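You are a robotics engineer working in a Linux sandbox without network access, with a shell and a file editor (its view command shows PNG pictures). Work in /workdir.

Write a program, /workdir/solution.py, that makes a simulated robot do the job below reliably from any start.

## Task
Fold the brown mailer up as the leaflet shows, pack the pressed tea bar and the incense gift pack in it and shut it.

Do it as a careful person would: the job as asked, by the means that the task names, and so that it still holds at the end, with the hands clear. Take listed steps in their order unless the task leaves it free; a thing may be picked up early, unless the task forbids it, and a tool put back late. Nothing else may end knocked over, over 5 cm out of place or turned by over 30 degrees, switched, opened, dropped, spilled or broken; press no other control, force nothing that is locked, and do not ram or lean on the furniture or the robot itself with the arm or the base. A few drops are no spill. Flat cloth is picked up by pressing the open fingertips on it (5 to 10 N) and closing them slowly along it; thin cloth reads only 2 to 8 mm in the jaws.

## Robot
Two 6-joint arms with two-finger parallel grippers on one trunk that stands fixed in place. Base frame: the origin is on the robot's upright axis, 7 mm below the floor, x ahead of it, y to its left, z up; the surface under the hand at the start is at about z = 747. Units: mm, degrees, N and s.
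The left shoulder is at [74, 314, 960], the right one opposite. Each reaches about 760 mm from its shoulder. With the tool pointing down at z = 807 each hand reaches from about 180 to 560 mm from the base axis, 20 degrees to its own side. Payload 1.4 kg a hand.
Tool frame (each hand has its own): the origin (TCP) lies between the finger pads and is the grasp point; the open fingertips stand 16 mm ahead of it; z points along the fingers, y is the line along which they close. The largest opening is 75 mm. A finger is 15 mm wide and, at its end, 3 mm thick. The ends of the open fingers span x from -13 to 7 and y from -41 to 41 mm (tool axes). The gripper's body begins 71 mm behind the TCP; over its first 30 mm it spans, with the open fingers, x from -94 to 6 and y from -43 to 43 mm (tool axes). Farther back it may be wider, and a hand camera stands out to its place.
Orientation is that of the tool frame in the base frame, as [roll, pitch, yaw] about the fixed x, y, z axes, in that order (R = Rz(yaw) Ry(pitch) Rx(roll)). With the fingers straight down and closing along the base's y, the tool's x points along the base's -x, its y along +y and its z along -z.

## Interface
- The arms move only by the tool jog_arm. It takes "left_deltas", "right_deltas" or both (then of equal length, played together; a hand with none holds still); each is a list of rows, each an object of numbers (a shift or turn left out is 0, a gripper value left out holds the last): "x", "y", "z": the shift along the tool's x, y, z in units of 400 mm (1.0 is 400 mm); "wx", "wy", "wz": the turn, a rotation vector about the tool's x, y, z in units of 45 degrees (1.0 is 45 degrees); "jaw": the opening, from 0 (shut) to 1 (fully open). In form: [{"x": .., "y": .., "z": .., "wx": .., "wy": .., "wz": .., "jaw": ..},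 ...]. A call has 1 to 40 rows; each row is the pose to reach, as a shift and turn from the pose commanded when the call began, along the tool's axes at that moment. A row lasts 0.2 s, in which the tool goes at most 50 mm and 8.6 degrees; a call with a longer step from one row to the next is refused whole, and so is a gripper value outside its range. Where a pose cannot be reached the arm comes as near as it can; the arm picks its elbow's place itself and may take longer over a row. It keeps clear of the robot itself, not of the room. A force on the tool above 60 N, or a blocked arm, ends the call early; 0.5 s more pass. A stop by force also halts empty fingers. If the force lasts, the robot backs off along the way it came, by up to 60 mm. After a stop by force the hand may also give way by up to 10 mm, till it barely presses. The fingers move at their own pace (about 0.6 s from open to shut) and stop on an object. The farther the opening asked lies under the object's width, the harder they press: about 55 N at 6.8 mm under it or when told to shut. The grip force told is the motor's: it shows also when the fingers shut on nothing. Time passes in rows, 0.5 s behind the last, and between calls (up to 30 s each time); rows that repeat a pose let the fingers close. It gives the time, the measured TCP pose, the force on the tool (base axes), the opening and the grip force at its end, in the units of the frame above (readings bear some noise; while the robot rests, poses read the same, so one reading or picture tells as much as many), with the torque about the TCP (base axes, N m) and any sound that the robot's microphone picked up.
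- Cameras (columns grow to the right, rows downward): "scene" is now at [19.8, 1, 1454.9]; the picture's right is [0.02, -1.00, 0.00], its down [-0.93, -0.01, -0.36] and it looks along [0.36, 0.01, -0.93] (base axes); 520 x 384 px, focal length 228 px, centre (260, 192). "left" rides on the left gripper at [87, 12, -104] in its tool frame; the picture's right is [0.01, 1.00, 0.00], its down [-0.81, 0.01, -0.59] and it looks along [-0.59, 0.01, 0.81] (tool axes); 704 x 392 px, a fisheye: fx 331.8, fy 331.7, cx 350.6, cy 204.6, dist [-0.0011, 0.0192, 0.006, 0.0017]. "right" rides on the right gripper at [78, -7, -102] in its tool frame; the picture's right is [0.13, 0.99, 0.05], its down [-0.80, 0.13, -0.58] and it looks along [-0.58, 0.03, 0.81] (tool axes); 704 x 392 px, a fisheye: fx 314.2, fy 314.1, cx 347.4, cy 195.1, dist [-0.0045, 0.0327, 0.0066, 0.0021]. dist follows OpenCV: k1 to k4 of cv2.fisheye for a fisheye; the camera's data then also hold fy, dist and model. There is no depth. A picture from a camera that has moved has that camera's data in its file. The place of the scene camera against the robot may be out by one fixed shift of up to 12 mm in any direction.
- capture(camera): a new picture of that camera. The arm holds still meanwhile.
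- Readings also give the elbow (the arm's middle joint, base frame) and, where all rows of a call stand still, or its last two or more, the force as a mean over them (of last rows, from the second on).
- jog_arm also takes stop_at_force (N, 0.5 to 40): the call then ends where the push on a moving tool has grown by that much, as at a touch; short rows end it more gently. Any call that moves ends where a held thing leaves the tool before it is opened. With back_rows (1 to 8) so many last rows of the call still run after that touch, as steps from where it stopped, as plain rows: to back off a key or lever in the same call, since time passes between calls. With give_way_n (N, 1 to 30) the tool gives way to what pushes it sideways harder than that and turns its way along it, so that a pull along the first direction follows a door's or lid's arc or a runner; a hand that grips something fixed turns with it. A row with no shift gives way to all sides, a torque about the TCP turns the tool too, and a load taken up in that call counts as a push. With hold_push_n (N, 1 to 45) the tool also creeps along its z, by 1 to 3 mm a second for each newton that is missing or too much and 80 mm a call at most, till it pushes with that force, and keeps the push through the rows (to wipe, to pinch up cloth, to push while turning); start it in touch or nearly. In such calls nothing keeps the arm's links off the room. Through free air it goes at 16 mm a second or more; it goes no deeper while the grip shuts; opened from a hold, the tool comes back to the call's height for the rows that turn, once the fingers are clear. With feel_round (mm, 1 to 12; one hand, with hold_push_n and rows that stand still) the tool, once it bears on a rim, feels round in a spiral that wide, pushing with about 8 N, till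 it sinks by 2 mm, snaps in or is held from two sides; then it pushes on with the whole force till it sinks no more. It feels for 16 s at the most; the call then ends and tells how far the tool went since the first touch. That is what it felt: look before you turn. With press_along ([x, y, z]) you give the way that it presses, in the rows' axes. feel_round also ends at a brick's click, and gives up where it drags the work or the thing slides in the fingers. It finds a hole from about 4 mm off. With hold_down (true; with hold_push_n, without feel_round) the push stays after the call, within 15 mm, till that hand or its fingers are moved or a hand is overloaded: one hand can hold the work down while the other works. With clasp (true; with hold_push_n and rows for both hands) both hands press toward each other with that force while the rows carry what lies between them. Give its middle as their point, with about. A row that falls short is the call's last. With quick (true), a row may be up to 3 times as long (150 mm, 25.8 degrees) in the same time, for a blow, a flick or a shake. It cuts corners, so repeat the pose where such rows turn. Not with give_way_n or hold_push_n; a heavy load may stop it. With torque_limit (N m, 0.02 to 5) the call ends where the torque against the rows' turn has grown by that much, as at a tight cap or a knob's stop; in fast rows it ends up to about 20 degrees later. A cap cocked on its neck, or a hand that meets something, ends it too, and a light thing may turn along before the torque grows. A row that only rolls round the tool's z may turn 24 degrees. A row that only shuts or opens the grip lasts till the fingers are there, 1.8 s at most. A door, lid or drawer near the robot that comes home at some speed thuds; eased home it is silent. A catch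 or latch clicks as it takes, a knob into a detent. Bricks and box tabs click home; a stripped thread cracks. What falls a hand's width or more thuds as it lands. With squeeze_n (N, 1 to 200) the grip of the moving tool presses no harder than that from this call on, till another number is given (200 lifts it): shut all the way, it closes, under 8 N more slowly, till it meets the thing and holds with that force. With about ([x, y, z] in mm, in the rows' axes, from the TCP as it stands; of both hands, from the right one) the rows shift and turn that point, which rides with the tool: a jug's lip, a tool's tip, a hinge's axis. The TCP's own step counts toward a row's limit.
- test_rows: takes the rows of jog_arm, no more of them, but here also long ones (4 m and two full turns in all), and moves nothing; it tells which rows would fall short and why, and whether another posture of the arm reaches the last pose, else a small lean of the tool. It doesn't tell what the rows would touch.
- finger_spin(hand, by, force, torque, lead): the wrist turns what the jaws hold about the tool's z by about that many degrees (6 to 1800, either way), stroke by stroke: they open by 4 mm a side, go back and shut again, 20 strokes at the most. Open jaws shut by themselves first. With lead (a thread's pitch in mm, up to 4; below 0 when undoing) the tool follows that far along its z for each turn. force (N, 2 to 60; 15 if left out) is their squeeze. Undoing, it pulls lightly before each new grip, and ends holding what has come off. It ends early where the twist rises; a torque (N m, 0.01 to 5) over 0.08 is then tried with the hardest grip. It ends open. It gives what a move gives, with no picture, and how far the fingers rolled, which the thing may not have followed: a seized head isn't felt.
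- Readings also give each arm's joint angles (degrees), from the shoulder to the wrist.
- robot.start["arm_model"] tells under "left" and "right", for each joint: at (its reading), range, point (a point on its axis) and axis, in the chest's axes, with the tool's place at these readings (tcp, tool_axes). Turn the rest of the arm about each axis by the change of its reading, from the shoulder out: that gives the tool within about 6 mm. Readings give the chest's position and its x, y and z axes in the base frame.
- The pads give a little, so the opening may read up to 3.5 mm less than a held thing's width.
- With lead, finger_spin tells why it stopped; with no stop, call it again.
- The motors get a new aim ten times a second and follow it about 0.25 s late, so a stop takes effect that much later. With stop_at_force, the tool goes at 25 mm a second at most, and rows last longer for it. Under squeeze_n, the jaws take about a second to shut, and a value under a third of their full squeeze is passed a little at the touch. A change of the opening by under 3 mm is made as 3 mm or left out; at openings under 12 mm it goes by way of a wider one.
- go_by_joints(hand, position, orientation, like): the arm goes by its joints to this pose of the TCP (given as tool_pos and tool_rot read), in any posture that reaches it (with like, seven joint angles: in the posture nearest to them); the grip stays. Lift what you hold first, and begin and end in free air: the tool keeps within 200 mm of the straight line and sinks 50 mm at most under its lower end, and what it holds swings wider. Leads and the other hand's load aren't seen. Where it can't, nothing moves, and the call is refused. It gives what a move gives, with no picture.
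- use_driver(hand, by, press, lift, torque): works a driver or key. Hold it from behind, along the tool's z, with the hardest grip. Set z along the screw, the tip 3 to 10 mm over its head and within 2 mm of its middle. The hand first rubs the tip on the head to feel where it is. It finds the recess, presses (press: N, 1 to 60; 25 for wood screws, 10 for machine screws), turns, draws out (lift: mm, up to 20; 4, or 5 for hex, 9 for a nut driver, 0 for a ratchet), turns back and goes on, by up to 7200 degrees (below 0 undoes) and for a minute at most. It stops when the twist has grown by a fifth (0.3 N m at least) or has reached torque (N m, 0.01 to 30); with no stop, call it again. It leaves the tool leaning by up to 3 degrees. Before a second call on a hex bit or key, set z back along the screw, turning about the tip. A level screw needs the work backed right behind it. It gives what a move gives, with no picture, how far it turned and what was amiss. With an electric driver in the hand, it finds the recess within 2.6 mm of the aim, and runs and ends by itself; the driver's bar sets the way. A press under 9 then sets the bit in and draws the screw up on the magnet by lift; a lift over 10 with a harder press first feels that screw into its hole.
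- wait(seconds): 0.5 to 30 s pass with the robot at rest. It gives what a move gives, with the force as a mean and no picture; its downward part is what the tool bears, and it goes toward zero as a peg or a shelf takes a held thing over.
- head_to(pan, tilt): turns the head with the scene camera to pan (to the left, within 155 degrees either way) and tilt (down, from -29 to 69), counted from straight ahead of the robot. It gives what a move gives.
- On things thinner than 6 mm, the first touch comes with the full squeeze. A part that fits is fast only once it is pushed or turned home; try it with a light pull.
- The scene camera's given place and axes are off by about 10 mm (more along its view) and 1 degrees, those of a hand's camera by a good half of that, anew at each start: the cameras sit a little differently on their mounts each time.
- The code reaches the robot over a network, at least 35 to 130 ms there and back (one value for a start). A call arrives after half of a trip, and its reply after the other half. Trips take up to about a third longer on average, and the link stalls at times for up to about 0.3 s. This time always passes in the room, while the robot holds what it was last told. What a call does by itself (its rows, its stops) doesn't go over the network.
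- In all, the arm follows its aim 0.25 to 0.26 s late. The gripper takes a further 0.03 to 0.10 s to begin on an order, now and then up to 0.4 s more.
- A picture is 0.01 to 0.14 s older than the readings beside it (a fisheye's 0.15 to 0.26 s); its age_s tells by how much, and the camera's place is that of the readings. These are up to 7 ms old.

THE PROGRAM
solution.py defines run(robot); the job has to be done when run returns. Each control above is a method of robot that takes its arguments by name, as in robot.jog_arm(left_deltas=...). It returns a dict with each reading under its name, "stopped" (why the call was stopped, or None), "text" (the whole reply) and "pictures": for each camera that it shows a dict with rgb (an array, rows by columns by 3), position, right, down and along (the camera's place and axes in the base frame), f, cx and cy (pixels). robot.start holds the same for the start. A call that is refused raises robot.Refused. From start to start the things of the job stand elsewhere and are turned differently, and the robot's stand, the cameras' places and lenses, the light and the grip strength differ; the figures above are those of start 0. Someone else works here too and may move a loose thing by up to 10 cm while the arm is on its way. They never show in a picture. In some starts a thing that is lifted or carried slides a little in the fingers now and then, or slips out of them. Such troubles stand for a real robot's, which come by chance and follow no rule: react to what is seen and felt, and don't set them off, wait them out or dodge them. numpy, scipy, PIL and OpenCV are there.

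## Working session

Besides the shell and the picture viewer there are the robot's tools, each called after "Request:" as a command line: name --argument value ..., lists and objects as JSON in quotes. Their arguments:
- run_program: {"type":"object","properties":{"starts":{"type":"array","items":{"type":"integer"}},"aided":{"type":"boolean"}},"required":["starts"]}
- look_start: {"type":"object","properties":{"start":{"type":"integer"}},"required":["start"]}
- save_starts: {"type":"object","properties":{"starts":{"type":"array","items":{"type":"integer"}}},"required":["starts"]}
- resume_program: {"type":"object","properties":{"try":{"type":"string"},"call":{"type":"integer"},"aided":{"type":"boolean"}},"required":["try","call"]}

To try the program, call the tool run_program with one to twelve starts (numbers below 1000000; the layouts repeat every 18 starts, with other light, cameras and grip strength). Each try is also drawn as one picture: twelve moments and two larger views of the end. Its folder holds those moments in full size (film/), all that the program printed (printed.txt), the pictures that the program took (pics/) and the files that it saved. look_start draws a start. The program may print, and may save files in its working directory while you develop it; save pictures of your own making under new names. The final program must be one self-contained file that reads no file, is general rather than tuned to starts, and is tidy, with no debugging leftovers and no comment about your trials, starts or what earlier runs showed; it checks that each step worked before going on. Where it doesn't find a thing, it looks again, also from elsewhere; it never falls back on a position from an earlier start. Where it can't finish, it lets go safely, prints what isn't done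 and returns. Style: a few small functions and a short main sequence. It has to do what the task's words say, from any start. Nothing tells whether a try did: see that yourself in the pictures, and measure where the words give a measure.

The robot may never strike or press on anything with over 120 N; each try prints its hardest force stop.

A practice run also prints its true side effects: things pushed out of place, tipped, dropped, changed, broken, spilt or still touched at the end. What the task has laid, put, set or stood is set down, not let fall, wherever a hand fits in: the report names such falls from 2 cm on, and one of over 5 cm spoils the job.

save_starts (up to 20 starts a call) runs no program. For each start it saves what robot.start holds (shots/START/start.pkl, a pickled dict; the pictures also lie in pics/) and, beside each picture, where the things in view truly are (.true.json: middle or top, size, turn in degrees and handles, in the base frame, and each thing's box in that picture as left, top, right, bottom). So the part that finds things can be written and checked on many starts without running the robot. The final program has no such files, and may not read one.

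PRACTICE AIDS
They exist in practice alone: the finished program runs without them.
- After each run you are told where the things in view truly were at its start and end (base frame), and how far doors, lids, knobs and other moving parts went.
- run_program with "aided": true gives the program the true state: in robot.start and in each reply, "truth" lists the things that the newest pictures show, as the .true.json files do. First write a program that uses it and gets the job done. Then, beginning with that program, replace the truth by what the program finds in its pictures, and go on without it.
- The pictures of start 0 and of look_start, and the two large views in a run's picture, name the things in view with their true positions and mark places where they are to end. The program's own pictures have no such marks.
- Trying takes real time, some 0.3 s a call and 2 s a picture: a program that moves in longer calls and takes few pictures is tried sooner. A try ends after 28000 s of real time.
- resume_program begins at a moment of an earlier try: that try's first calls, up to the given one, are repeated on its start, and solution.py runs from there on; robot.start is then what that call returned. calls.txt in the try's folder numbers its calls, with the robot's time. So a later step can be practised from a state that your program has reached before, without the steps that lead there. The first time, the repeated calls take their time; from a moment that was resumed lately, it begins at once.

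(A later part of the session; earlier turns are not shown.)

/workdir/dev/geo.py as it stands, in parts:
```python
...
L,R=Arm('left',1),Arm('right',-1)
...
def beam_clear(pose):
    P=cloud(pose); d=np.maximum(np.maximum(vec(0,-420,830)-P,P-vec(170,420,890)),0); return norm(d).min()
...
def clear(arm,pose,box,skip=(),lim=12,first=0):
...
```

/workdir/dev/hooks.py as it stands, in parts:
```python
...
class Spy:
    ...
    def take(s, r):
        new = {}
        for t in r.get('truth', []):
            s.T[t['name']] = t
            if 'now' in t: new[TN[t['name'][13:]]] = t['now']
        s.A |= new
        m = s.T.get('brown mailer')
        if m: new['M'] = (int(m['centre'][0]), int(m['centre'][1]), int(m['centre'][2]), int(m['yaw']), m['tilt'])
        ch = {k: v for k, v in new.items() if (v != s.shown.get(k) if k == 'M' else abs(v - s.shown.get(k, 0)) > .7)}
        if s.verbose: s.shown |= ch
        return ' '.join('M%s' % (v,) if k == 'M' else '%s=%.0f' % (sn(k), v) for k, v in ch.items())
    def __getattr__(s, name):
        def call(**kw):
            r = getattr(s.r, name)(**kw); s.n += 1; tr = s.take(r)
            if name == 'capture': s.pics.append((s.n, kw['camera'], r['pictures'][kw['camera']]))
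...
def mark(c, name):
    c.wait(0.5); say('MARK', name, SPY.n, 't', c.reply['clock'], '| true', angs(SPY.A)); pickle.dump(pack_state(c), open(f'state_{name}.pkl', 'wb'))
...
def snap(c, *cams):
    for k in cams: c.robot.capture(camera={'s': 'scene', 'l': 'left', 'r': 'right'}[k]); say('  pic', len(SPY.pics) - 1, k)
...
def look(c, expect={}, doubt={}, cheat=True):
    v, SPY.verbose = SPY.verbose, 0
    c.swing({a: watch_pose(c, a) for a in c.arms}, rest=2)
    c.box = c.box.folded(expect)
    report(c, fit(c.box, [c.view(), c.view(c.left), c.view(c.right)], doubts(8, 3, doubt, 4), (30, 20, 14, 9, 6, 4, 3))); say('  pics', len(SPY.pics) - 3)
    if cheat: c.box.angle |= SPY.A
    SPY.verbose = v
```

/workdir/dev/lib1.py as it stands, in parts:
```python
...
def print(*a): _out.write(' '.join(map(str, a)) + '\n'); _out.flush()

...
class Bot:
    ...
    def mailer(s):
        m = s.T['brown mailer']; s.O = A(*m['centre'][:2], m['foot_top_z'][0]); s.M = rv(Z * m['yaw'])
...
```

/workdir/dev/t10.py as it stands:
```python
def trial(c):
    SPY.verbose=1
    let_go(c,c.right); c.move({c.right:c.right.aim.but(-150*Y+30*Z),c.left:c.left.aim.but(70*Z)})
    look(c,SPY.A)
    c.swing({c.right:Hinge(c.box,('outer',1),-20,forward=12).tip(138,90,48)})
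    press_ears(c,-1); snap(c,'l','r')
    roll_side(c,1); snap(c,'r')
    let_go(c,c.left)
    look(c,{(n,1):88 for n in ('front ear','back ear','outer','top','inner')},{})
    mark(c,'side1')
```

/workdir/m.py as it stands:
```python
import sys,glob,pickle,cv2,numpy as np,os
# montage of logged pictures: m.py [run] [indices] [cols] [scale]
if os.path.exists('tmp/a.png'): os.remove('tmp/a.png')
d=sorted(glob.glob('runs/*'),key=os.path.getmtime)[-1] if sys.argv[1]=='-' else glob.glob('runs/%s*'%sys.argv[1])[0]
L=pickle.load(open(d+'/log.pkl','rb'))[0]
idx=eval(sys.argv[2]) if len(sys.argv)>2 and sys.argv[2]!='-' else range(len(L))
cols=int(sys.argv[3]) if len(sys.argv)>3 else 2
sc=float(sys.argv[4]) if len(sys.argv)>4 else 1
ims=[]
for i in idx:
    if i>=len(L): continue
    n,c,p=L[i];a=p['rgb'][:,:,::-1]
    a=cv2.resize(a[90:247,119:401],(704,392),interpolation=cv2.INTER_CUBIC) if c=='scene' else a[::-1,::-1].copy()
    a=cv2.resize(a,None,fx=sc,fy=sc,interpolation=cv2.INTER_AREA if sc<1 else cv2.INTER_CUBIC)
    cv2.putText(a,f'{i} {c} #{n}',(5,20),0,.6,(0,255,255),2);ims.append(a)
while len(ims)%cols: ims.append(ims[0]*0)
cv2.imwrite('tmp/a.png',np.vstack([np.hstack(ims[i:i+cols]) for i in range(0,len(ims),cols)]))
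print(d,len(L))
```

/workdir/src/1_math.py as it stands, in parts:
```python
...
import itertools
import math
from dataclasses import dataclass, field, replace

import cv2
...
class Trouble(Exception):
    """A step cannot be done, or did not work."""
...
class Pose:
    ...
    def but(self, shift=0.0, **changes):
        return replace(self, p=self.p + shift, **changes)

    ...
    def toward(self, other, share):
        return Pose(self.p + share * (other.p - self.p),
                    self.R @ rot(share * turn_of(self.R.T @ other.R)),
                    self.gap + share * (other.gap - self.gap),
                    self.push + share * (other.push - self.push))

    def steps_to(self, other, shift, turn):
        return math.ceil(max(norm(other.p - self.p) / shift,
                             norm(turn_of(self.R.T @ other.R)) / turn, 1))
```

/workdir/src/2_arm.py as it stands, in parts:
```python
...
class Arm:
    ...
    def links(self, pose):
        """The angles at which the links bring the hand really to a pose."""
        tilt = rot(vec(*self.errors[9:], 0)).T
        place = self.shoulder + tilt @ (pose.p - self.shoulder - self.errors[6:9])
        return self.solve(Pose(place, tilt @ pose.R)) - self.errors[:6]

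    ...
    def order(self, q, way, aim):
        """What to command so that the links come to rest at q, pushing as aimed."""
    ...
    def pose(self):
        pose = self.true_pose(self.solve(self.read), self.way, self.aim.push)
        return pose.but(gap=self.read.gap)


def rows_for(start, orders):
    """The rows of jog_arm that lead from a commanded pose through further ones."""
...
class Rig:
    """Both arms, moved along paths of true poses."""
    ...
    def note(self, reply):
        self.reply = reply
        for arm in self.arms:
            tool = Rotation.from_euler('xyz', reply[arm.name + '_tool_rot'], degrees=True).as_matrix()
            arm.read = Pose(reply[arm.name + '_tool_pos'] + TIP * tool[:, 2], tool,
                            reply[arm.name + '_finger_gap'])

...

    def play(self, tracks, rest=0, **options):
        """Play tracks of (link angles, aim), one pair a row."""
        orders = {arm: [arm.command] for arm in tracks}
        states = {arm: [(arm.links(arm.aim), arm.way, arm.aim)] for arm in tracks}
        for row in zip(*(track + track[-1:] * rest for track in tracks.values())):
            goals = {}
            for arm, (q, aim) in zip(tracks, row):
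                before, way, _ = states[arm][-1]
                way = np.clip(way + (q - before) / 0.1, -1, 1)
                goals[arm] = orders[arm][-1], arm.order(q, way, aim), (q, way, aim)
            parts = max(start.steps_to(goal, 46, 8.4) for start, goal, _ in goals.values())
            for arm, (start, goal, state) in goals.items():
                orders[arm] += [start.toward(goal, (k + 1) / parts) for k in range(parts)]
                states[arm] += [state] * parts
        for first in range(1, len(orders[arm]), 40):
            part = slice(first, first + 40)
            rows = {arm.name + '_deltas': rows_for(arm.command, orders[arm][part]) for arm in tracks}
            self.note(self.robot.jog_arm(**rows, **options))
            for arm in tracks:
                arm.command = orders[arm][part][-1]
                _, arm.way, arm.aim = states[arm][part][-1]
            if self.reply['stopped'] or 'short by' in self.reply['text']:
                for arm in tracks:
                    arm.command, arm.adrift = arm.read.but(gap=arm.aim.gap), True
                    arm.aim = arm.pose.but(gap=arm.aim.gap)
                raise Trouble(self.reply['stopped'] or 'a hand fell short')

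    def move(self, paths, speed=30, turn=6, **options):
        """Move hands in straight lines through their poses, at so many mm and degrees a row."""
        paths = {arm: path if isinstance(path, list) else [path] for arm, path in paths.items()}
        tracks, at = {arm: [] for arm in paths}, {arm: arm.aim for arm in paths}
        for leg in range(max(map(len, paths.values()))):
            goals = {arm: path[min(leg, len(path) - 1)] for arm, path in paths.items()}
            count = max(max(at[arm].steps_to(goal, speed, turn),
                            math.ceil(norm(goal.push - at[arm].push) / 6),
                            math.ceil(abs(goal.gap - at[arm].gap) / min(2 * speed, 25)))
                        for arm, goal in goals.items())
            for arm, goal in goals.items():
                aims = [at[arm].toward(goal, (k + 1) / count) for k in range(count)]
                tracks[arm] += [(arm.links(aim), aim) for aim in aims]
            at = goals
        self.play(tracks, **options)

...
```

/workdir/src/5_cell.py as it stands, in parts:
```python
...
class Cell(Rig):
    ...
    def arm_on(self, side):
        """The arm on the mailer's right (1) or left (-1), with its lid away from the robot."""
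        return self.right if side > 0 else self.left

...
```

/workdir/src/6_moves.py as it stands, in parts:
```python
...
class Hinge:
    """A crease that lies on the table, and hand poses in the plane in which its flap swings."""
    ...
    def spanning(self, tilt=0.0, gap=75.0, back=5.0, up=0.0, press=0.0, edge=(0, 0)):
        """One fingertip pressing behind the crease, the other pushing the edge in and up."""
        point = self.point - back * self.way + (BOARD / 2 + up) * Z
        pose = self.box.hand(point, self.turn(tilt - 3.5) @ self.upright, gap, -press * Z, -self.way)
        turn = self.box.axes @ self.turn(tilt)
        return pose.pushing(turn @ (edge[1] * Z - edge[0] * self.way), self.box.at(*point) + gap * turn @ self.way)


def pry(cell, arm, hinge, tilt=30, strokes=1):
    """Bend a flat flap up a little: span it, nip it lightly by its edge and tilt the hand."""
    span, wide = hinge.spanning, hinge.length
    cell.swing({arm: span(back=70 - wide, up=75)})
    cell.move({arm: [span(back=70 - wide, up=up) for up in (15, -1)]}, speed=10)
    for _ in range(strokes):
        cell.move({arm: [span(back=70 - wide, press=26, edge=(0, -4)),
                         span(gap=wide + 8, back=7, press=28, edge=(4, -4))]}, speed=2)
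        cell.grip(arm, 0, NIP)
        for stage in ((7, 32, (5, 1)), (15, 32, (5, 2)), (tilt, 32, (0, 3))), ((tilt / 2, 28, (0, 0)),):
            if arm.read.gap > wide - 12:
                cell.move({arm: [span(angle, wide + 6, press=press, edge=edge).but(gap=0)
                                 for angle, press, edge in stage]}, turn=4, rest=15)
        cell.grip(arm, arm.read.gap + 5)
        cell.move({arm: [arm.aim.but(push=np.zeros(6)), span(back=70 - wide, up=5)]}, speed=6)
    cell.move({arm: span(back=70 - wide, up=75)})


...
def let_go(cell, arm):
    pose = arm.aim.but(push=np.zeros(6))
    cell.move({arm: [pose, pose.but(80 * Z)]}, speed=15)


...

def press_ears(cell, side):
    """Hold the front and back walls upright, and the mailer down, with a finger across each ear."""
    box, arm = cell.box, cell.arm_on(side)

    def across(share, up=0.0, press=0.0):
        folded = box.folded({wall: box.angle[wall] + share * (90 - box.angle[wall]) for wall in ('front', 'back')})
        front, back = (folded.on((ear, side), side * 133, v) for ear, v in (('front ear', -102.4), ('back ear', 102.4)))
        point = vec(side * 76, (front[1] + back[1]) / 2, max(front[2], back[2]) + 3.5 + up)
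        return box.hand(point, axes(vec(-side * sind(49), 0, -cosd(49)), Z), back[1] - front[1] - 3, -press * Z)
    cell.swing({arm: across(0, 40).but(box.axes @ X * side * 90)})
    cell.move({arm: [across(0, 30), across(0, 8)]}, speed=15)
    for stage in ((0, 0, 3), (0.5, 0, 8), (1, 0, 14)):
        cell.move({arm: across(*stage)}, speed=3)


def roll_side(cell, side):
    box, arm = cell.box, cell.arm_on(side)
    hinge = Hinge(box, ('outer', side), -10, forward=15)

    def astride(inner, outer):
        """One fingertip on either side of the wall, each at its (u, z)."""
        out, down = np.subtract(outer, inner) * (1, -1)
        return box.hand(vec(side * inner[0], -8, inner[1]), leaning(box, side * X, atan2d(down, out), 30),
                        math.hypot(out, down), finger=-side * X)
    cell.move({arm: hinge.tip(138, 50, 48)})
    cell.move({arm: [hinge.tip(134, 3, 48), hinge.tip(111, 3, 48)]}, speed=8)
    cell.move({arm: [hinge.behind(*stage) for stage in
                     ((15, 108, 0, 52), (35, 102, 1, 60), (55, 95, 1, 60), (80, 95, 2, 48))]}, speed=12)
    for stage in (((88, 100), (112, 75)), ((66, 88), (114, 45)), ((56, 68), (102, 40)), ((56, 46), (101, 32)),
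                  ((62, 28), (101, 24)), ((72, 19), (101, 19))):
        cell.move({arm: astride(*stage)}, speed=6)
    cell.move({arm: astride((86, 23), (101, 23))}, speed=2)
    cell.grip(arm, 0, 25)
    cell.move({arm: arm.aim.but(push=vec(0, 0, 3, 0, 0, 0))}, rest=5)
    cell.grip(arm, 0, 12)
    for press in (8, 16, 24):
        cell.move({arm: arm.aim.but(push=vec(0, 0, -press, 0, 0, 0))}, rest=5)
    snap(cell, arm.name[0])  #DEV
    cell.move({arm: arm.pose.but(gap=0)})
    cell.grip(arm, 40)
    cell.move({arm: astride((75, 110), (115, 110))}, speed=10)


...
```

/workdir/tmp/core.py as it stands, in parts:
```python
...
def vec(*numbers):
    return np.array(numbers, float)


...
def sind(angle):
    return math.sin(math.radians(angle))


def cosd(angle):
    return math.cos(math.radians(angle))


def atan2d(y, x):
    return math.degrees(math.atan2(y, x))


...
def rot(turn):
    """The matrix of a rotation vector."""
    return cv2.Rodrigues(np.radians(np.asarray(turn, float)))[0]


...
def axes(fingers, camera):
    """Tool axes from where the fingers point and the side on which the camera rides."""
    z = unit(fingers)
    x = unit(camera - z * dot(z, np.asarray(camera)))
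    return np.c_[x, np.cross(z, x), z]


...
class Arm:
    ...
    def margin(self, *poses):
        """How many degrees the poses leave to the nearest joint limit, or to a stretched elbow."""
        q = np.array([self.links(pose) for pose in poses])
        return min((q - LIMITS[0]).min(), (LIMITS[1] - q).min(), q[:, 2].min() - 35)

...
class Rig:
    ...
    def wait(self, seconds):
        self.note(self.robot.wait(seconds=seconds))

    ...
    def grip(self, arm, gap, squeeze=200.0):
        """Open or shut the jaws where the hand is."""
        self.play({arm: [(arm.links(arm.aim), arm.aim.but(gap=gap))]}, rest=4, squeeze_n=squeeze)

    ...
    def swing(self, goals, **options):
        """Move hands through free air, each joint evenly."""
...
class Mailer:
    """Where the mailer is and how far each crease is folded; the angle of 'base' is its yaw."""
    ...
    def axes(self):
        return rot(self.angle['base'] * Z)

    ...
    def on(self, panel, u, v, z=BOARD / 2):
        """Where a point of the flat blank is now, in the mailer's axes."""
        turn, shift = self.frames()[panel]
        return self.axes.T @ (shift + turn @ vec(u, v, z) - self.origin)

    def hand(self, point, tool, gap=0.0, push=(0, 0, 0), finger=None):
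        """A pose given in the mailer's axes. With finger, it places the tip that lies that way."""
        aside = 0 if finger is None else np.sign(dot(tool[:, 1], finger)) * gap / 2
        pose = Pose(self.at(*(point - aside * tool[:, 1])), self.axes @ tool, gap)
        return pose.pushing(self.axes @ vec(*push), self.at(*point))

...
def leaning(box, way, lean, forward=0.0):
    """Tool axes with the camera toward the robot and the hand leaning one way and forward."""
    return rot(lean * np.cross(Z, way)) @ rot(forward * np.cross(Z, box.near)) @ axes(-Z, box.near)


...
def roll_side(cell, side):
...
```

```bash
cd /workdir
python3 - <<'E'
s=open('src/2_arm.py').read()
a=s.index('    def play(self'); b=s.index('    def move(self')
s=s[:a]+'''    def send(self, rows, **options):
        """Command rows of {arm: pose}. Card that gives way in the jaws ends a call and slackens
        both arms; they are then brought back to their commands and go on."""
        while rows:
            fine, last = [], {arm: arm.command for arm in self.arms}
            for row in rows:
                parts = max(last[arm].steps_to(pose, 46, 8.4) for arm, pose in row.items())
                fine += [last | {arm: last[arm].toward(pose, (k + 1) / parts) for arm, pose in row.items()}
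                         for k in range(parts)]
                last = last | row
            moving, done = list(rows[0]), min(len(fine), 40)
            self.note(self.robot.jog_arm(**options, **{
                arm.name + '_deltas': rows_for(arm.command, [row[arm] for row in fine[:done]]) for arm in moving}))
            why = self.reply['stopped'] or ('a hand fell short' if 'short by' in self.reply['text'] else '')
            for arm in self.arms:
                arm.command = arm.read.but(gap=fine[done - 1][arm].gap) if why else fine[done - 1][arm]
                arm.adrift |= bool(why)
            if 'left the tool' in why:
                row = re.search(r'row (\\d+)', self.reply['text'])
                moving, done = self.arms, (int(row[1]) if row else done) - 1
            elif why:
                for arm in self.arms:
                    arm.aim = arm.pose.but(gap=arm.command.gap)
                raise Trouble(why)
            rows = [{arm: row[arm] for arm in moving} for row in fine[done:]]

    def play(self, tracks, rest=0, **options):
        """Play tracks of (link angles, aim), one pair a row."""
        orders = {arm: [] for arm in tracks}
        for arm, track in tracks.items():
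            before = arm.links(arm.aim)
            for q, aim in track + track[-1:] * rest:
                arm.way, before = np.clip(arm.way + (q - before) / 0.1, -1, 1), q
                orders[arm].append(arm.order(q, arm.way, aim))
        self.send([dict(zip(orders, row)) for row in zip(*orders.values())], **options)
        for arm, track in tracks.items():
            arm.aim = track[-1][1]

'''+s[b:]
open('src/2_arm.py','w').write(s)
s=open('src/1_math.py').read().replace('import math\n','import math\nimport re\n')
open('src/1_math.py','w').write(s)
s=open('dev/t10.py').read().replace("    SPY.verbose=1\n","").replace("    roll_side(c,1)","    SPY.verbose=1\n    roll_side(c,1)")
open('dev/t10.py','w').write(s)
E
./mk t10 032 ears
```

```text
resume 032_start17 224
```

Request:
resume_program --try "032_start17" --call 224 --aided true

```text
start 17: the program ran to its end; ended at 670 s after 45 calls; force stops 0; side effects: none; picture: runs/035_start17/film.png
truly, at the start (base frame, mm): brown mailer middle [395.0, 37.0, 735.0], turned -88.0 degrees; pressed tea bar middle [402.0, 321.0, 743.0], turned -76.0 degrees; brown mailer inside top [399.0, 37.0, 736.0], turned -88.0 degrees; incense gift pack middle [464.0, -356.0, 742.0], turned -45.0 degrees; brown mailer right inner wall middle [402.0, -156.0, 735.0], turned to 0.0 degrees (shut 90.0, open 0.0); brown mailer left outer wall middle [391.0, 165.0, 735.0], turned to -0.0 degrees (shut 90.0, open 0.0); brown mailer right wall top middle [401.0, -124.0, 735.0], turned to 0.0 degrees (shut 90.0, open 0.0); brown mailer left wall top middle [390.0, 198.0, 735.0], turned to 0.0 degrees (shut 90.0, open 0.0); brown mailer left front ear middle [309.0, 153.0, 735.0], turned to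 -0.0 degrees (shut 90.0, open 0.0); brown mailer right outer wall middle [400.0, -91.0, 735.0], turned to -0.0 degrees (shut 90.0, open 0.0); brown mailer left inner wall middle [388.0, 230.0, 735.0], turned to 0.0 degrees (shut 90.0, open 0.0); brown mailer right front ear middle [317.0, -84.0, 735.0], turned to -0.0 degrees (shut 90.0, open 0.0); brown mailer left back ear middle [473.0, 158.0, 735.0], turned to 0.0 degrees (shut 90.0, open 0.0); brown mailer right back ear middle [482.0, -79.0, 735.0], turned to 0.0 degrees (shut 90.0, open 0.0); brown mailer front wall middle [312.0, 34.0, 735.0], turned to 0.0 degrees (shut 90.0, open 0.0); brown mailer back wall middle [479.0, 40.0, 735.0], turned to -0.0 degrees (shut 90.0, open 0.0)
truly, at the end (base frame, mm): brown mailer middle [409.0, 7.0, 735.0], turned -90.0 degrees; pressed tea bar middle [402.0, 321.0, 743.0], turned -76.0 degrees; brown mailer inside top [413.0, 7.0, 736.0], turned -90.0 degrees; incense gift pack middle [464.0, -356.0, 742.0], turned -45.0 degrees; brown mailer left inner wall middle [410.0, 200.0, 735.0], turned to 0.3 degrees (shut 90.0, open 0.0); brown mailer left wall top middle [410.0, 167.0, 735.0], turned to -0.3 degrees (shut 90.0, open 0.0); brown mailer left lid wing middle [479.0, 115.0, 846.0], turned to 0.5 degrees (shut 90.0, open 0.0); brown mailer right wall top middle [408.0, -89.0, 795.0], turned to 69.4 degrees (shut 90.0, open 0.0); brown mailer right lid wing middle [478.0, -102.0, 846.0], turned to 0.0 degrees (shut 90.0, open 0.0); brown mailer left front ear middle [379.0, 102.0, 763.0], turned to 89.6 degrees (shut 90.0, open 0.0); brown mailer left outer wall middle [409.0, 135.0, 735.0], turned to 0.2 degrees (shut 90.0, open 0.0); brown mailer right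 outer wall middle [408.0, -92.0, 765.0], turned to 89.9 degrees (shut 90.0, open 0.0); brown mailer right inner wall middle [408.0, -85.0, 767.0], turned to 109.1 degrees (shut 90.0, open 0.0); brown mailer left back ear middle [444.0, 103.0, 766.0], turned to 86.0 degrees (shut 90.0, open 0.0); brown mailer right back ear middle [443.0, -89.0, 766.0], turned to 89.5 degrees (shut 90.0, open 0.0); brown mailer front wall middle [355.0, 7.0, 764.0], turned to 90.8 degrees (shut 90.0, open 0.0)
truly, parts that move: brown mailer right inner wall turns from 90 (shut) to 0 (open) degrees: 0 at the start, 0 to 110.5 on the way, 109.1 at the end; brown mailer left outer wall turns from 90 (shut) to 0 (open) degrees: -0 at the start, -0 to 0.2 on the way, 0.2 at the end; brown mailer right wall top turns from 90 (shut) to 0 (open) degrees: 0 at the start, 0 to 94.7 on the way, 69.4 at the end; brown mailer left wall top turns from 90 (shut) to 0 (open) degrees: 0 at the start, -0.3 to 0 on the way, -0.3 at the end; brown mailer left front ear turns from 90 (shut) to 0 (open) degrees: -0 at the start, -0 to 90.3 on the way, 89.6 at the end; brown mailer right outer wall turns from 90 (shut) to 0 (open) degrees: -0 at the start, -0 to 90.4 on the way, 89.9 at the end; brown mailer left inner wall turns from 90 (shut) to 0 (open) degrees: 0 at the start, 0 to 0.3 on the way, 0.3 at the end; brown mailer right front ear turns from 90 (shut) to 0 (open) degrees: -0 at the start, -0 to 90 on the way, 89.5 at the end
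```

```bash
cd /workdir && ./o 90; python3 m.py - "range(4,10)" 3 0.7
```

```text
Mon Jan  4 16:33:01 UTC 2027
/workdir/runs/035_start17
  fit 725 origin [401.3   4.8 730.7] err [-7.7 -1.2] -0.0 | yaw=-90 F=82 B=70 Tk=13 Rfe=87 Rbe=86 Ri=11 Lfe=90 Lbe=86 | true F=82 B=70 Tk=13 Rfe=88 Rbe=84 Ri=12 Lfe=90 Lbe=87
  pics 0
  pic 3 l
  pic 4 r
240 r[236.7 -11.3  49.3] F[0 1 0] g0.0/45 | Lfe=90 Lbe=89 Ri=12 F=91 B=85 M(409, 6, 735, -90, 0)
241 r[219.1 -10.7   2.2] F[6 0 2] g0.0/44 | 
242 r[113.3  -9.1  97.7] F[ 1  0 -1] g0.0/44 | Ri=19 Rt=7 Ro=75 Rfe=89 Rbe=87
243 r[101.3  -8.1  86.7] F[0 1 0] g35.0/0 | Ro=90 Rfe=90 Rbe=90
244 r[88.2 -5.5 70.4] F[ 2 -3  2] g64.8/0 | Rt=25 Ri=30
245 r[79.4 -3.2 58. ] F[ 3 -3  2] g54.0/0 | Rt=52 Ri=31 M(410, 6, 735, -90, 0)
246 r[78.1 -0.9 44.8] F[ 3 -2  3] g47.3/1 | Rt=80
247 r[81.2  0.7 34.1] F[ 2 -1  3] g37.9/1 | Ri=40 Rt=95
248 r[84.4  0.9 26.1] F[ 2 -1  3] g30.0/2 | Ri=58 Rt=94
249 r[90.4 -1.4 27.2] F[ 0  0 -1] g15.1/2 | Ri=98 Ro=89 Rt=73 Lbe=87 M(410, 7, 735, -90, 0) stopped in row 5 (right hand): the held thing left the tool; the commanded pose is now the measured one
250 l[-75.8  -3.   54.9] F[-1 -2 21] g28.6/0 r[90.4 -2.1 27.2] F[-1  1  0] g15.1/1 | Rt=74 Lbe=86 M(409, 7, 735, -90, 0)
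251 r[92.2 -2.2 27.2] F[-2  2  0] g8.6/37 | Ri=110 Ro=90 Rt=70
252 r[92.2 -2.  27.7] F[-1  1 -3] g8.6/36 | 
253 r[92.6 -2.8 27.4] F[-2  1  0] g8.6/36 | 
254 r[93.6 -4.9 25. ] F[-2  2  5] g8.6/37 | 
255 r[91.6 -4.7 23.9] F[-1  3 11] g8.6/36 | M(409, 6, 735, -91, 0)
256 r[92.1 -6.  21.7] F[-1  3 18] g8.6/36 | 
  pic 5 r
258 r[89.6  4.6 28.9] F[ 1 -2  8] g8.6/36 | 
259 r[93.1 -1.9 26.9] F[ 0 -1  0] g39.6/0 | Ri=109
260 r[ 95.3  -7.9 109.4] F[ 0 -1 -1] g39.6/0 | 
  pic 6 r
262 l[-72.9   0.3 129.9] F[-1 -1 -1] g29.3/0 | Tk=12 M(409, 7, 735, -90, 0)
  fit 864 origin [400.8   5.3 730.7] err [-8.2 -1.7] -0.2 | yaw=-90 F=88 B=81 Lid=2 Tk=13 Rfe=86 Rbe=87 Ro=90 Rt=88 Ri=88 Lfe=91 Lbe=87 Lw=2 | true F=91 B=85 Tk=12 Rfe=90 Rbe=90 Ro=90 Rt=69 Ri=109 Lfe=90 Lbe=86
  pics 7
269 | 
MARK side1 269 t 670.3 | true F=91 B=85 Tk=12 Rfe=90 Rbe=90 Ro=90 Rt=69 Ri=109 Lfe=90 Lbe=86
END 269 | true F=91 B=85 Tk=12 Rfe=90 Rbe=90 Ro=90 Rt=69 Ri=109 Lfe=90 Lbe=86
runs/035_start17 10
```

View /workdir/tmp/a.png

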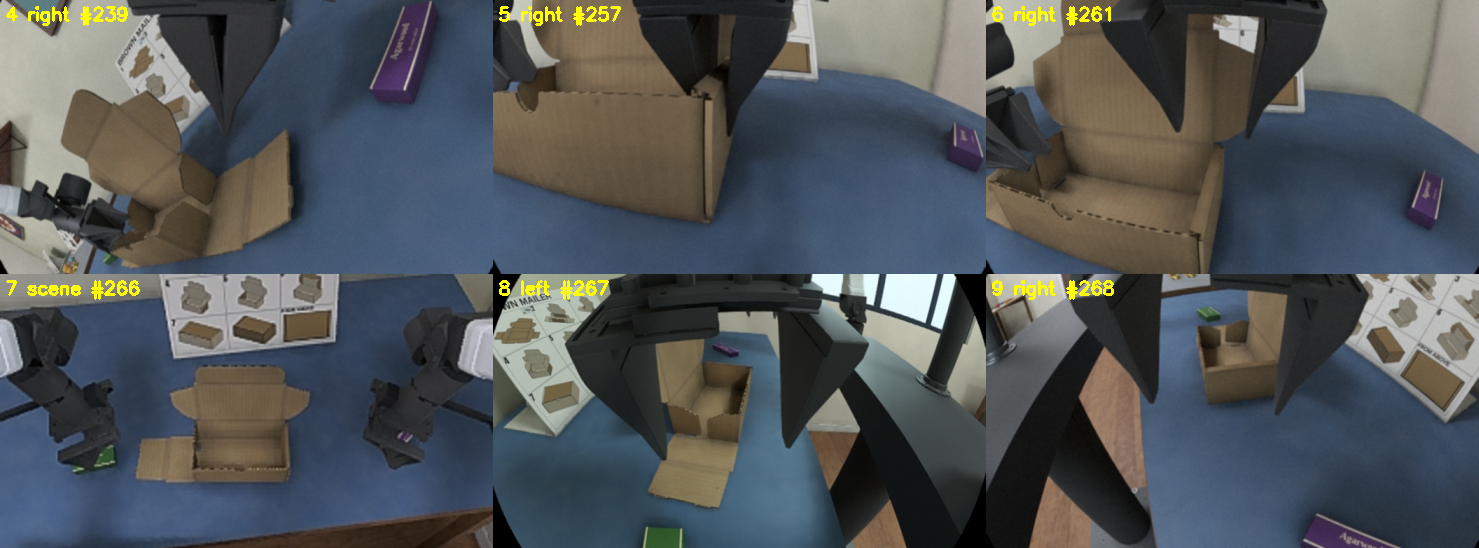

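```bash
cd /workdir && python3 - <<'E'
s=open('src/6_moves.py').read()
a=s.index('def press_ears'); b=s.index('def roll_side')
s=s[:a]+'''def across(box, side, v, z, gap, press=0.0):
    """The fingers' long edges lying level across one side of the mailer."""
    tool = axes(vec(-side * sind(47), 0, -cosd(47)), Z)
    return box.hand(vec(side * 76, v, z + 3), tool, gap, -press * Z)


def press_ears(cell, side):
    """Hold the front and back walls upright, and the mailer down, with a finger across each ear."""
    box, arm = cell.box, cell.arm_on(side)

    def on_ears(share, up=0.0, press=0.0):
        folded = box.folded({wall: box.angle[wall] + share * (90 - box.angle[wall]) for wall in ('front', 'back')})
        front, back = (folded.on((ear, side), side * 133, v) for ear, v in (('front ear', -102.4), ('back ear', 102.4)))
        return across(box, side, (front[1] + back[1]) / 2, max(front[2], back[2]) + up, back[1] - front[1] - 3, press)
    cell.swing({arm: on_ears(0, 40).but(box.axes @ X * side * 90)})
    cell.move({arm: [on_ears(0, 30), on_ears(0, 8)]}, speed=15)
    cell.move({arm: [on_ears(*stage) for stage in ((0, 0, 3), (0.5, 0, 8), (1.1, 0, 14))]}, speed=3)


def press_home(cell, side):
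    """Press on a rolled side wall, so that its tabs go into their slots."""
    box, arm = cell.box, cell.arm_on(side)
    cell.swing({arm: across(box, side, -8, 110, 40).but(box.axes @ X * side * 90)})
    cell.move({arm: [across(box, side, -8, z, 40) for z in (95, 72)]}, speed=15)
    for press in (3, 10, 18, 26):
        cell.move({arm: across(box, side, -8, 63, 40, press)}, speed=3)


'''+s[b:]
a=s.index("    cell.grip(arm, 0, 25)"); b=s.index("    cell.grip(arm, 40)")
s=s[:a]+"    cell.grip(arm, 0, 25)\n    cell.wait(5)\n    cell.grip(arm, 13)\n    snap(cell, arm.name[0])  #DEV\n"+s[b:]
s=s.replace("back=70 - wide","back=67 - wide").replace("span(gap=wide + 8, back=7,","span(gap=wide + 7, back=6,")
open('src/6_moves.py','w').write(s)
E
cat > dev/t11.py <<'E'
def trial(c):
    SPY.verbose=1
    press_home(c,1); snap(c,'l','r')
    pry(c,c.left,Hinge(c.box,('inner',-1),-4,forward=20),30)
    assert SPY.A['inner',-1]>6
    roll_side(c,-1); snap(c,'l')
    press_home(c,-1)
    let_go(c,c.left);let_go(c,c.right)
    look(c,{(n,-1):88 for n in ('front ear','back ear','outer','top','inner')},{})
    mark(c,'tray')
E
./mk t11 035 side1;  python3 - <<'E'
import sys; sys.path.insert(0,'dev')
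from geo import *
box=Mailer((402,0,733),-90).folded({'front':90,'back':85,'tuck':13,('front ear',-1):88,('back ear',-1):88})
for f in (10,20,25):
  for t in (0,30):
    p=Hinge(box,('inner',-1),-4,forward=f).spanning(t,63); print(f,t,round(L.margin(p)),round(beam_clear(p)),clear(L,p,box,['base'],first=2))
E
```

```text
resume 035_start17 269
10 0 61 99 
10 30 46 99 body/lid:-2 body/wingL:-12 neck/lid:11 neck/wingL:9 motor/lid:-17 motor/tuck:-30 motor/wingL:-5
20 0 49 78 
20 30 56 78 body/lid:7 body/wingL:2 motor/lid:1 motor/tuck:-15
25 0 43 70 
25 30 53 69 body/lid:11 body/wingL:9 motor/tuck:1
```

```bash
cd /workdir && sed -i 's/self.length = np.median.*/self.length = ((vec(*outline) - crease) @ way).max()/' src/6_moves.py && sed -i "s/-4,forward=20/-30,forward=22/" dev/t11.py && ./mk t11 035 side1
```

```text
resume 035_start17 269
```

Request:
resume_program --try "035_start17" --call 269 --aided true

```text
start 17: the program ran to its end; ended at 691 s after 12 calls; force stops 0; side effects: gift mailer left side is still touched; gift mailer right roll is still touched; picture: runs/036_start17/film.png
truly, at the start (base frame, mm): brown mailer middle [395.0, 37.0, 735.0], turned -88.0 degrees; pressed tea bar middle [402.0, 321.0, 743.0], turned -76.0 degrees; brown mailer inside top [399.0, 37.0, 736.0], turned -88.0 degrees; incense gift pack middle [464.0, -356.0, 742.0], turned -45.0 degrees; brown mailer right inner wall middle [402.0, -156.0, 735.0], turned to 0.0 degrees (shut 90.0, open 0.0); brown mailer left outer wall middle [391.0, 165.0, 735.0], turned to -0.0 degrees (shut 90.0, open 0.0); brown mailer right wall top middle [401.0, -124.0, 735.0], turned to 0.0 degrees (shut 90.0, open 0.0); brown mailer left wall top middle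 [390.0, 198.0, 735.0], turned to 0.0 degrees (shut 90.0, open 0.0); brown mailer left front ear middle [309.0, 153.0, 735.0], turned to -0.0 degrees (shut 90.0, open 0.0); brown mailer right outer wall middle [400.0, -91.0, 735.0], turned to -0.0 degrees (shut 90.0, open 0.0); brown mailer left inner wall middle [388.0, 230.0, 735.0], turned to 0.0 degrees (shut 90.0, open 0.0); brown mailer right front ear middle [317.0, -84.0, 735.0], turned to -0.0 degrees (shut 90.0, open 0.0); brown mailer left back ear middle [473.0, 158.0, 735.0], turned to 0.0 degrees (shut 90.0, open 0.0); brown mailer right back ear middle [482.0, -79.0, 735.0], turned to 0.0 degrees (shut 90.0, open 0.0); brown mailer front wall middle [312.0, 34.0, 735.0], turned to 0.0 degrees (shut 90.0, open 0.0); brown mailer back wall middle [479.0, 40.0, 735.0], turned to -0.0 degrees (shut 90.0, open 0.0)
truly, at the end (base frame, mm): brown mailer middle [409.0, 7.0, 735.0], turned -90.0 degrees; pressed tea bar middle [402.0, 321.0, 743.0], turned -76.0 degrees; brown mailer inside top [413.0, 7.0, 736.0], turned -90.0 degrees; incense gift pack middle [464.0, -356.0, 742.0], turned -45.0 degrees; brown mailer right wall top middle [409.0, -88.0, 795.0], turned to 70.4 degrees (shut 90.0, open 0.0); brown mailer left inner wall middle [410.0, 200.0, 735.0], turned to 0.3 degrees (shut 90.0, open 0.0); brown mailer right inner wall middle [409.0, -84.0, 767.0], turned to 107.8 degrees (shut 90.0, open 0.0); brown mailer right outer wall middle [409.0, -91.0, 765.0], turned to 89.7 degrees (shut 90.0, open 0.0); brown mailer right front ear middle [377.0, -88.0, 764.0], turned to 89.5 degrees (shut 90.0, open 0.0); brown mailer left wall top middle [410.0, 168.0, 735.0], turned to 0.0 degrees (shut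 90.0, open 0.0); brown mailer right back ear middle [443.0, -88.0, 766.0], turned to 89.5 degrees (shut 90.0, open 0.0); brown mailer left outer wall middle [410.0, 135.0, 735.0], turned to -0.0 degrees (shut 90.0, open 0.0); brown mailer right lid wing middle [479.0, -102.0, 846.0], turned to 0.0 degrees (shut 90.0, open 0.0); brown mailer left front ear middle [378.0, 102.0, 764.0], turned to 89.6 degrees (shut 90.0, open 0.0); brown mailer front wall middle [354.0, 7.0, 764.0], turned to 87.1 degrees (shut 90.0, open 0.0); brown mailer left back ear middle [444.0, 104.0, 766.0], turned to 86.0 degrees (shut 90.0, open 0.0)
truly, parts that move: brown mailer right inner wall turns from 90 (shut) to 0 (open) degrees: 0 at the start, 0 to 110.5 on the way, 107.8 at the end; brown mailer left outer wall turns from 90 (shut) to 0 (open) degrees: -0 at the start, -0 to 0.2 on the way, -0 at the end; brown mailer right wall top turns from 90 (shut) to 0 (open) degrees: 0 at the start, 0 to 94.7 on the way, 70.4 at the end; brown mailer left wall top turns from 90 (shut) to 0 (open) degrees: 0 at the start, -0.3 to 0 on the way, 0 at the end; brown mailer left front ear turns from 90 (shut) to 0 (open) degrees: -0 at the start, -0 to 90.3 on the way, 89.6 at the end; brown mailer right outer wall turns from 90 (shut) to 0 (open) degrees: -0 at the start, -0 to 90.4 on the way, 89.7 at the end; brown mailer left inner wall turns from 90 (shut) to 0 (open) degrees: 0 at the start, 0 to 0.3 on the way, 0.3 at the end; brown mailer right front ear turns from 90 (shut) to 0 (open) degrees: -0 at the start, -0 to 90 on the way, 89.5 at the end
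```

```bash
cd /workdir && ./o 90; python3 m.py - - 3 0.7
```

```text
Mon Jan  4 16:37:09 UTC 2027
/workdir/runs/036_start17
271 r[166.  -10.8 111.2] F[-1 -2  1] g39.6/0 | Rt=69 Ro=90 Ri=109 Rfe=90 Rbe=90 F=91 Tk=12 B=82 M(409, 7, 735, -90, 0)
272 r[ 76.3 -10.5  73.9] F[0 0 2] g39.6/0 | Lfe=90
273 r[ 77.  -11.8  65.9] F[ 2 -2  6] g39.6/0 | F=88
274 r[ 77.8 -12.   64.2] F[ 2 -3 13] g39.6/0 | 
275 r[ 77.4 -13.3  64.2] F[ 1 -2 22] g39.6/0 | 
276 r[ 77.2 -17.4  60.5] F[-1  0 29] g39.6/0 | Rt=70 Ri=108 F=87
  pic 0 l
278 | Lbe=86
  pic 1 r
279 l[-195.6  -31.6   73.7] F[0 1 0] g74.9/0 | 
280 l[-195.5  -32.4    4.8] F[-1 -2 10] g74.9/0 | 
281 l[-198.   -40.9   -0.2] F[ 5  3 20] g74.4/0 |  left hand out of reach, approached as far as the arm can: row 5 (row 5: the arm would meet the robot's body; short by 7.0 mm and 1.0 degrees)
Traceback (most recent call last):
  File "solution.py", line 1165, in run
    trial(c)
    ~~~~~^^^
  File "solution.py", line 1185, in trial
    pry(c,c.left,Hinge(c.box,('inner',-1),-30,forward=22),30)
    ~~~^^^^^^^^^^^^^^^^^^^^^^^^^^^^^^^^^^^^^^^^^^^^^^^^^^^^^^
  File "solution.py", line 870, in pry
    cell.move({arm: [span(back=67 - wide, press=26, edge=(0, -4)),
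    ~~~~~~~~~^^^^^^^^^^^^^^^^^^^^^^^^^^^^^^^^^^^^^^^^^^^^^^^^^^^^^
  File "solution.py", line 282, in move
    self.play(tracks, **options)
    ~~~~~~~~~^^^^^^^^^^^^^^^^^^^
  File "solution.py", line 264, in play
    self.send([dict(zip(orders, row)) for row in zip(*orders.values())], **options)
    ~~~~~~~~~^^^^^^^^^^^^^^^^^^^^^^^^^^^^^^^^^^^^^^^^^^^^^^^^^^^^^^^^^^^^^^^^^^^^^^
  File "solution.py", line 253, in send
    raise Trouble(why)
<run_path>.Trouble: a hand fell short

END 281 | true F=87 B=82 Tk=12 Rfe=90 Rbe=90 Ro=90 Rt=70 Ri=108 Lfe=90 Lbe=86
runs/036_start17 2
```

```bash
cd /workdir
cat > dev/t11.py <<'E'
def trial(c):
    SPY.verbose=1
    box,arm=c.box,c.right
    def at(z,gap,u=94,lean=0): return box.hand(vec(u,-8,z),leaning(box,X,lean,26),gap)
    c.swing({arm:at(100,40)}); c.move({arm:[at(32,40),at(30,15)]},speed=10)
    for sq,lean in ((7,0),(12,0),(10,6),(10,-5)):
        c.move({arm:at(34,15,94,lean)},speed=10)
        c.play({arm:[(arm.links(p),p) for p in [at(z,0,94,lean) for z in np.linspace(32,8,14)]]},squeeze_n=sq,rest=3)
        c.grip(arm,16)
        if SPY.A['top',1]>82: break
    snap(c,'r','l')
    c.move({arm:[at(20,40),at(100,40)]},speed=10)
    c.swing({c.left:box.hand(vec(20,-15,50),axes(vec(1,0,-1.3),Z),75)},rest=2); snap(c,'l')
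E
./mk t11 035 side1
```

```text
resume 035_start17 269
```

Request:
resume_program --try "035_start17" --call 269 --aided true

```text
start 17: the program ran to its end; ended at 717 s after 18 calls; force stops 0; side effects: none; picture: runs/037_start17/film.png
truly, at the start (base frame, mm): brown mailer middle [395.0, 37.0, 735.0], turned -88.0 degrees; pressed tea bar middle [402.0, 321.0, 743.0], turned -76.0 degrees; brown mailer inside top [399.0, 37.0, 736.0], turned -88.0 degrees; incense gift pack middle [464.0, -356.0, 742.0], turned -45.0 degrees; brown mailer right inner wall middle [402.0, -156.0, 735.0], turned to 0.0 degrees (shut 90.0, open 0.0); brown mailer left outer wall middle [391.0, 165.0, 735.0], turned to -0.0 degrees (shut 90.0, open 0.0); brown mailer right wall top middle [401.0, -124.0, 735.0], turned to 0.0 degrees (shut 90.0, open 0.0); brown mailer left wall top middle [390.0, 198.0, 735.0], turned to 0.0 degrees (shut 90.0, open 0.0); brown mailer left front ear middle [309.0, 153.0, 735.0], turned to -0.0 degrees (shut 90.0, open 0.0); brown mailer right outer wall middle [400.0, -91.0, 735.0], turned to -0.0 degrees (shut 90.0, open 0.0); brown mailer left inner wall middle [388.0, 230.0, 735.0], turned to 0.0 degrees (shut 90.0, open 0.0); brown mailer right front ear middle [317.0, -84.0, 735.0], turned to -0.0 degrees (shut 90.0, open 0.0); brown mailer left back ear middle [473.0, 158.0, 735.0], turned to 0.0 degrees (shut 90.0, open 0.0); brown mailer right back ear middle [482.0, -79.0, 735.0], turned to 0.0 degrees (shut 90.0, open 0.0); brown mailer front wall middle [312.0, 34.0, 735.0], turned to 0.0 degrees (shut 90.0, open 0.0); brown mailer back wall middle [479.0, 40.0, 735.0], turned to -0.0 degrees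 (shut 90.0, open 0.0)
truly, at the end (base frame, mm): brown mailer middle [410.0, 8.0, 735.0], turned -91.0 degrees; pressed tea bar middle [402.0, 321.0, 743.0], turned -76.0 degrees; brown mailer inside top [414.0, 8.0, 736.0], turned -91.0 degrees; incense gift pack middle [464.0, -356.0, 742.0], turned -45.0 degrees; brown mailer right inner wall middle [408.0, -97.0, 795.0], turned to 63.9 degrees (shut 90.0, open 0.0); brown mailer right wall top middle [408.0, -126.0, 785.0], turned to 50.0 degrees (shut 90.0, open 0.0); brown mailer right front ear middle [377.0, -87.0, 764.0], turned to 87.5 degrees (shut 90.0, open 0.0); brown mailer right outer wall middle [408.0, -108.0, 758.0], turned to 52.0 degrees (shut 90.0, open 0.0); brown mailer right lid wing middle [483.0, -101.0, 845.0], turned to 0.0 degrees (shut 90.0, open 0.0); brown mailer right back ear middle [445.0, -89.0, 767.0], turned to 84.4 degrees (shut 90.0, open 0.0); brown mailer lid middle [484.0, 7.0, 844.0], turned to -0.1 degrees (shut 90.0, open 0.0); brown mailer front wall middle [354.0, 9.0, 764.0], turned to 86.5 degrees (shut 90.0, open 0.0); brown mailer back wall middle [469.0, 8.0, 764.0], turned to 79.5 degrees (shut 90.0, open 0.0); brown mailer tuck flap middle [493.0, 7.0, 922.0], turned to 12.5 degrees (shut 90.0, open 0.0); brown mailer left inner wall middle [412.0, 201.0, 735.0], turned to 0.2 degrees (shut 90.0, open 0.0); brown mailer left wall top middle [411.0, 169.0, 735.0], turned to -0.3 degrees (shut 90.0, open 0.0)
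truly, parts that move: brown mailer right inner wall turns from 90 (shut) to 0 (open) degrees: 0 at the start, 0 to 109.5 on the way, 63.9 at the end; brown mailer left outer wall turns from 90 (shut) to 0 (open) degrees: -0 at the start, -0 to 0.2 on the way, 0.2 at the end; brown mailer right wall top turns from 90 (shut) to 0 (open) degrees: 0 at the start, 0 to 71 on the way, 50 at the end; brown mailer left wall top turns from 90 (shut) to 0 (open) degrees: 0 at the start, -0.3 to 0 on the way, -0.3 at the end; brown mailer left front ear turns from 90 (shut) to 0 (open) degrees: -0 at the start, -0 to 89.6 on the way, 89.5 at the end; brown mailer right outer wall turns from 90 (shut) to 0 (open) degrees: -0 at the start, -0 to 90.4 on the way, 52 at the end; brown mailer left inner wall turns from 90 (shut) to 0 (open) degrees: 0 at the start, 0 to 0.3 on the way, 0.2 at the end; brown mailer right front ear turns from 90 (shut) to 0 (open) degrees: -0 at the start, -0 to 89.4 on the way, 87.5 at the end
```

```bash
cd /workdir && ./o 90; python3 m.py - - 2 1.2
```

```text
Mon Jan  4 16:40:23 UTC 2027
/workdir/runs/037_start17
271 r[94.4 -7.5 99.7] F[ 2 -2  1] g39.6/0 | Rt=69 Ri=109 Ro=90 Rbe=90 F=91 B=82 Tk=12 Lfe=90 M(409, 7, 735, -90, 0)
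272 r[ 95.4 -10.4  28.1] F[0 0 2] g14.6/0 | Lbe=86
273 r[ 96.2 -10.8  30.5] F[ 0 -1 -2] g14.6/0 | 
274 r[95.  -8.9 27.7] F[ 2 -6 16] g8.9/21 | Rt=71 M(410, 7, 735, -91, 0)
275 r[95.5 -8.3 30.2] F[0 0 0] g16.1/1 | Ri=101 Ro=89 Rt=69 F=88 M(410, 4, 735, -90, 0)
276 r[93.7 -7.4 33.6] F[ 2 -1  0] g16.3/1 | Ri=98 Rt=70 M(410, 6, 735, -90, 0)
277 r[92.4 -3.5 18.6] F[ 1 -3  7] g9.1/8 | Ri=109 Ro=90 Rt=71 M(412, 10, 735, -90, 0)
278 r[92.8 -2.4 20. ] F[ 0 -1  1] g16.3/0 | Rt=70
279 r[94.4 -9.7 32.1] F[0 0 0] g15.8/0 | Ri=103 Rt=71 M(410, 5, 736, -90, 1)
280 r[93.6 -6.8 23.1] F[ 2 -5 13] g12.7/12 | M(410, 6, 735, -90, 0)
281 r[93.6 -6.4 24.9] F[0 0 0] g15.6/0 | 
282 r[94.9 -8.3 32.9] F[ 2 -2  2] g15.6/0 | 
283 r[92.2 -2.2 21.5] F[ 1 -2  8] g10.1/8 | Ri=110 F=87 M(412, 9, 735, -89, 0)
284 r[92.4 -1.7 22.9] F[0 1 0] g16.3/2 | Ri=104 Rt=70 M(412, 8, 735, -89, 0)
285 | Rfe=89
  pic 0 r
  pic 1 l
287 r[94.  -8.5 99. ] F[ 0  0 -2] g40.3/0 | Ri=64 Rt=50 Rfe=88 Ro=52 Rbe=84 B=80 M(410, 8, 735, -91, 0)
Traceback (most recent call last):
  File "solution.py", line 1165, in run
    trial(c)
    ~~~~~^^^
  File "solution.py", line 1194, in trial
    c.swing({c.left:box.hand(vec(20,-15,50),axes(vec(1,0,-1.3),Z),75)},rest=2); snap(c,'l')
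    ~~~~~~~^^^^^^^^^^^^^^^^^^^^^^^^^^^^^^^^^^^^^^^^^^^^^^^^^^^^^^^^^^^^^^^^^^^
  File "solution.py", line 304, in swing
    self.play({arm: [(q, goals[arm]) for q in np.linspace(a, b, count + 1)[1:]]
    ~~~~~~~~~^^^^^^^^^^^^^^^^^^^^^^^^^^^^^^^^^^^^^^^^^^^^^^^^^^^^^^^^^^^^^^^^^^
  File "solution.py", line 263, in play
    orders[arm].append(arm.order(q, arm.way, aim))
                       ~~~~~~~~~^^^^^^^^^^^^^^^^^
  File "solution.py", line 191, in order
    raise Trouble(f'the {self.name} hand cannot reach {aim.p.round()}')
<run_path>.Trouble: the left hand cannot reach [386. -15. 781.]

END 287 | true F=86 B=80 Tk=12 Rfe=88 Rbe=84 Ro=52 Rt=50 Ri=64 Lfe=90 Lbe=86
runs/037_start17 2
```

View /workdir/tmp/a.png

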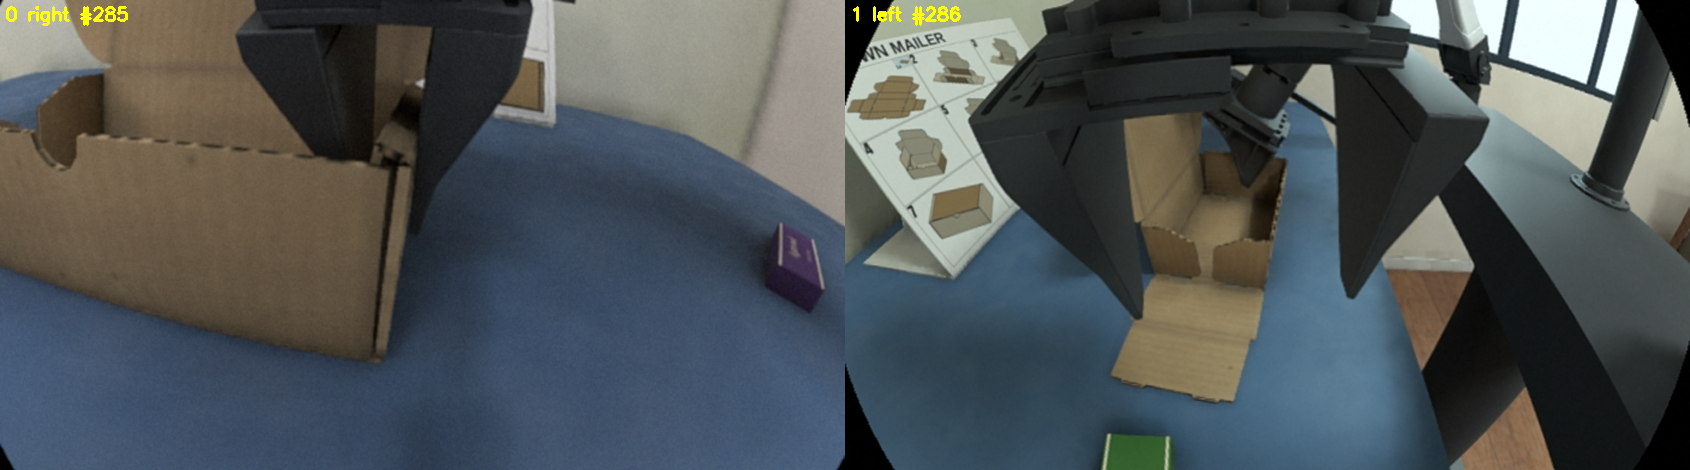

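```bash
cd /workdir && python3 - <<'E'
s=open('src/6_moves.py').read()
s=s.replace("""        return across(box, side, (front[1] + back[1]) / 2, max(front[2], back[2]) + up, back[1] - front[1] - 3, press)""",
"""        middle = (front[1] + back[1]) / 2 + 2 + press / 3
        return across(box, side, middle, max(front[2], back[2]) + up, back[1] - front[1] - 3, press)""")
a=s.index("    cell.move({arm: astride((86, 23)"); b=s.index("    cell.grip(arm, 40)")
s=s[:a]+"""    cell.move({arm: astride((76, 12), (101, 12))}, speed=6)
    cell.grip(arm, 15)
    cell.grip(arm, 0, 20)
    snap(cell, 's')  #DEV
    cell.wait(5)
    cell.grip(arm, 13)
    snap(cell, arm.name[0])  #DEV
"""+s[b:]
open('src/6_moves.py','w').write(s)
s=open('dev/t10.py').read().replace("    SPY.verbose=1\n","").replace("    press_ears","    SPY.verbose=1\n    press_ears")
open('dev/t10.py','w').write(s)
s=open('dev/hooks.py').read()
s=s.replace("        s.A |= new\n","""        m = s.T.get('brown mailer')
        for wall, end in (('front', -1), ('back', 1)):
            for t in r.get('truth', []):
                if wall not in new and t['name'].endswith(wall + ' ear') and m and m['tilt'] < 1:
                    ax = np.array(t['axis']) @ rot(m['yaw'] * Z); ax = ax * (1 if ax[2] > 0 else -1)
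                    if ax[2] > .2: new[wall] = atan2d(ax[2], end * ax[1])
        s.A |= new
""")
open('dev/hooks.py','w').write(s)
E
./mk t10 032 ears
```

```text
resume 032_start17 224
```

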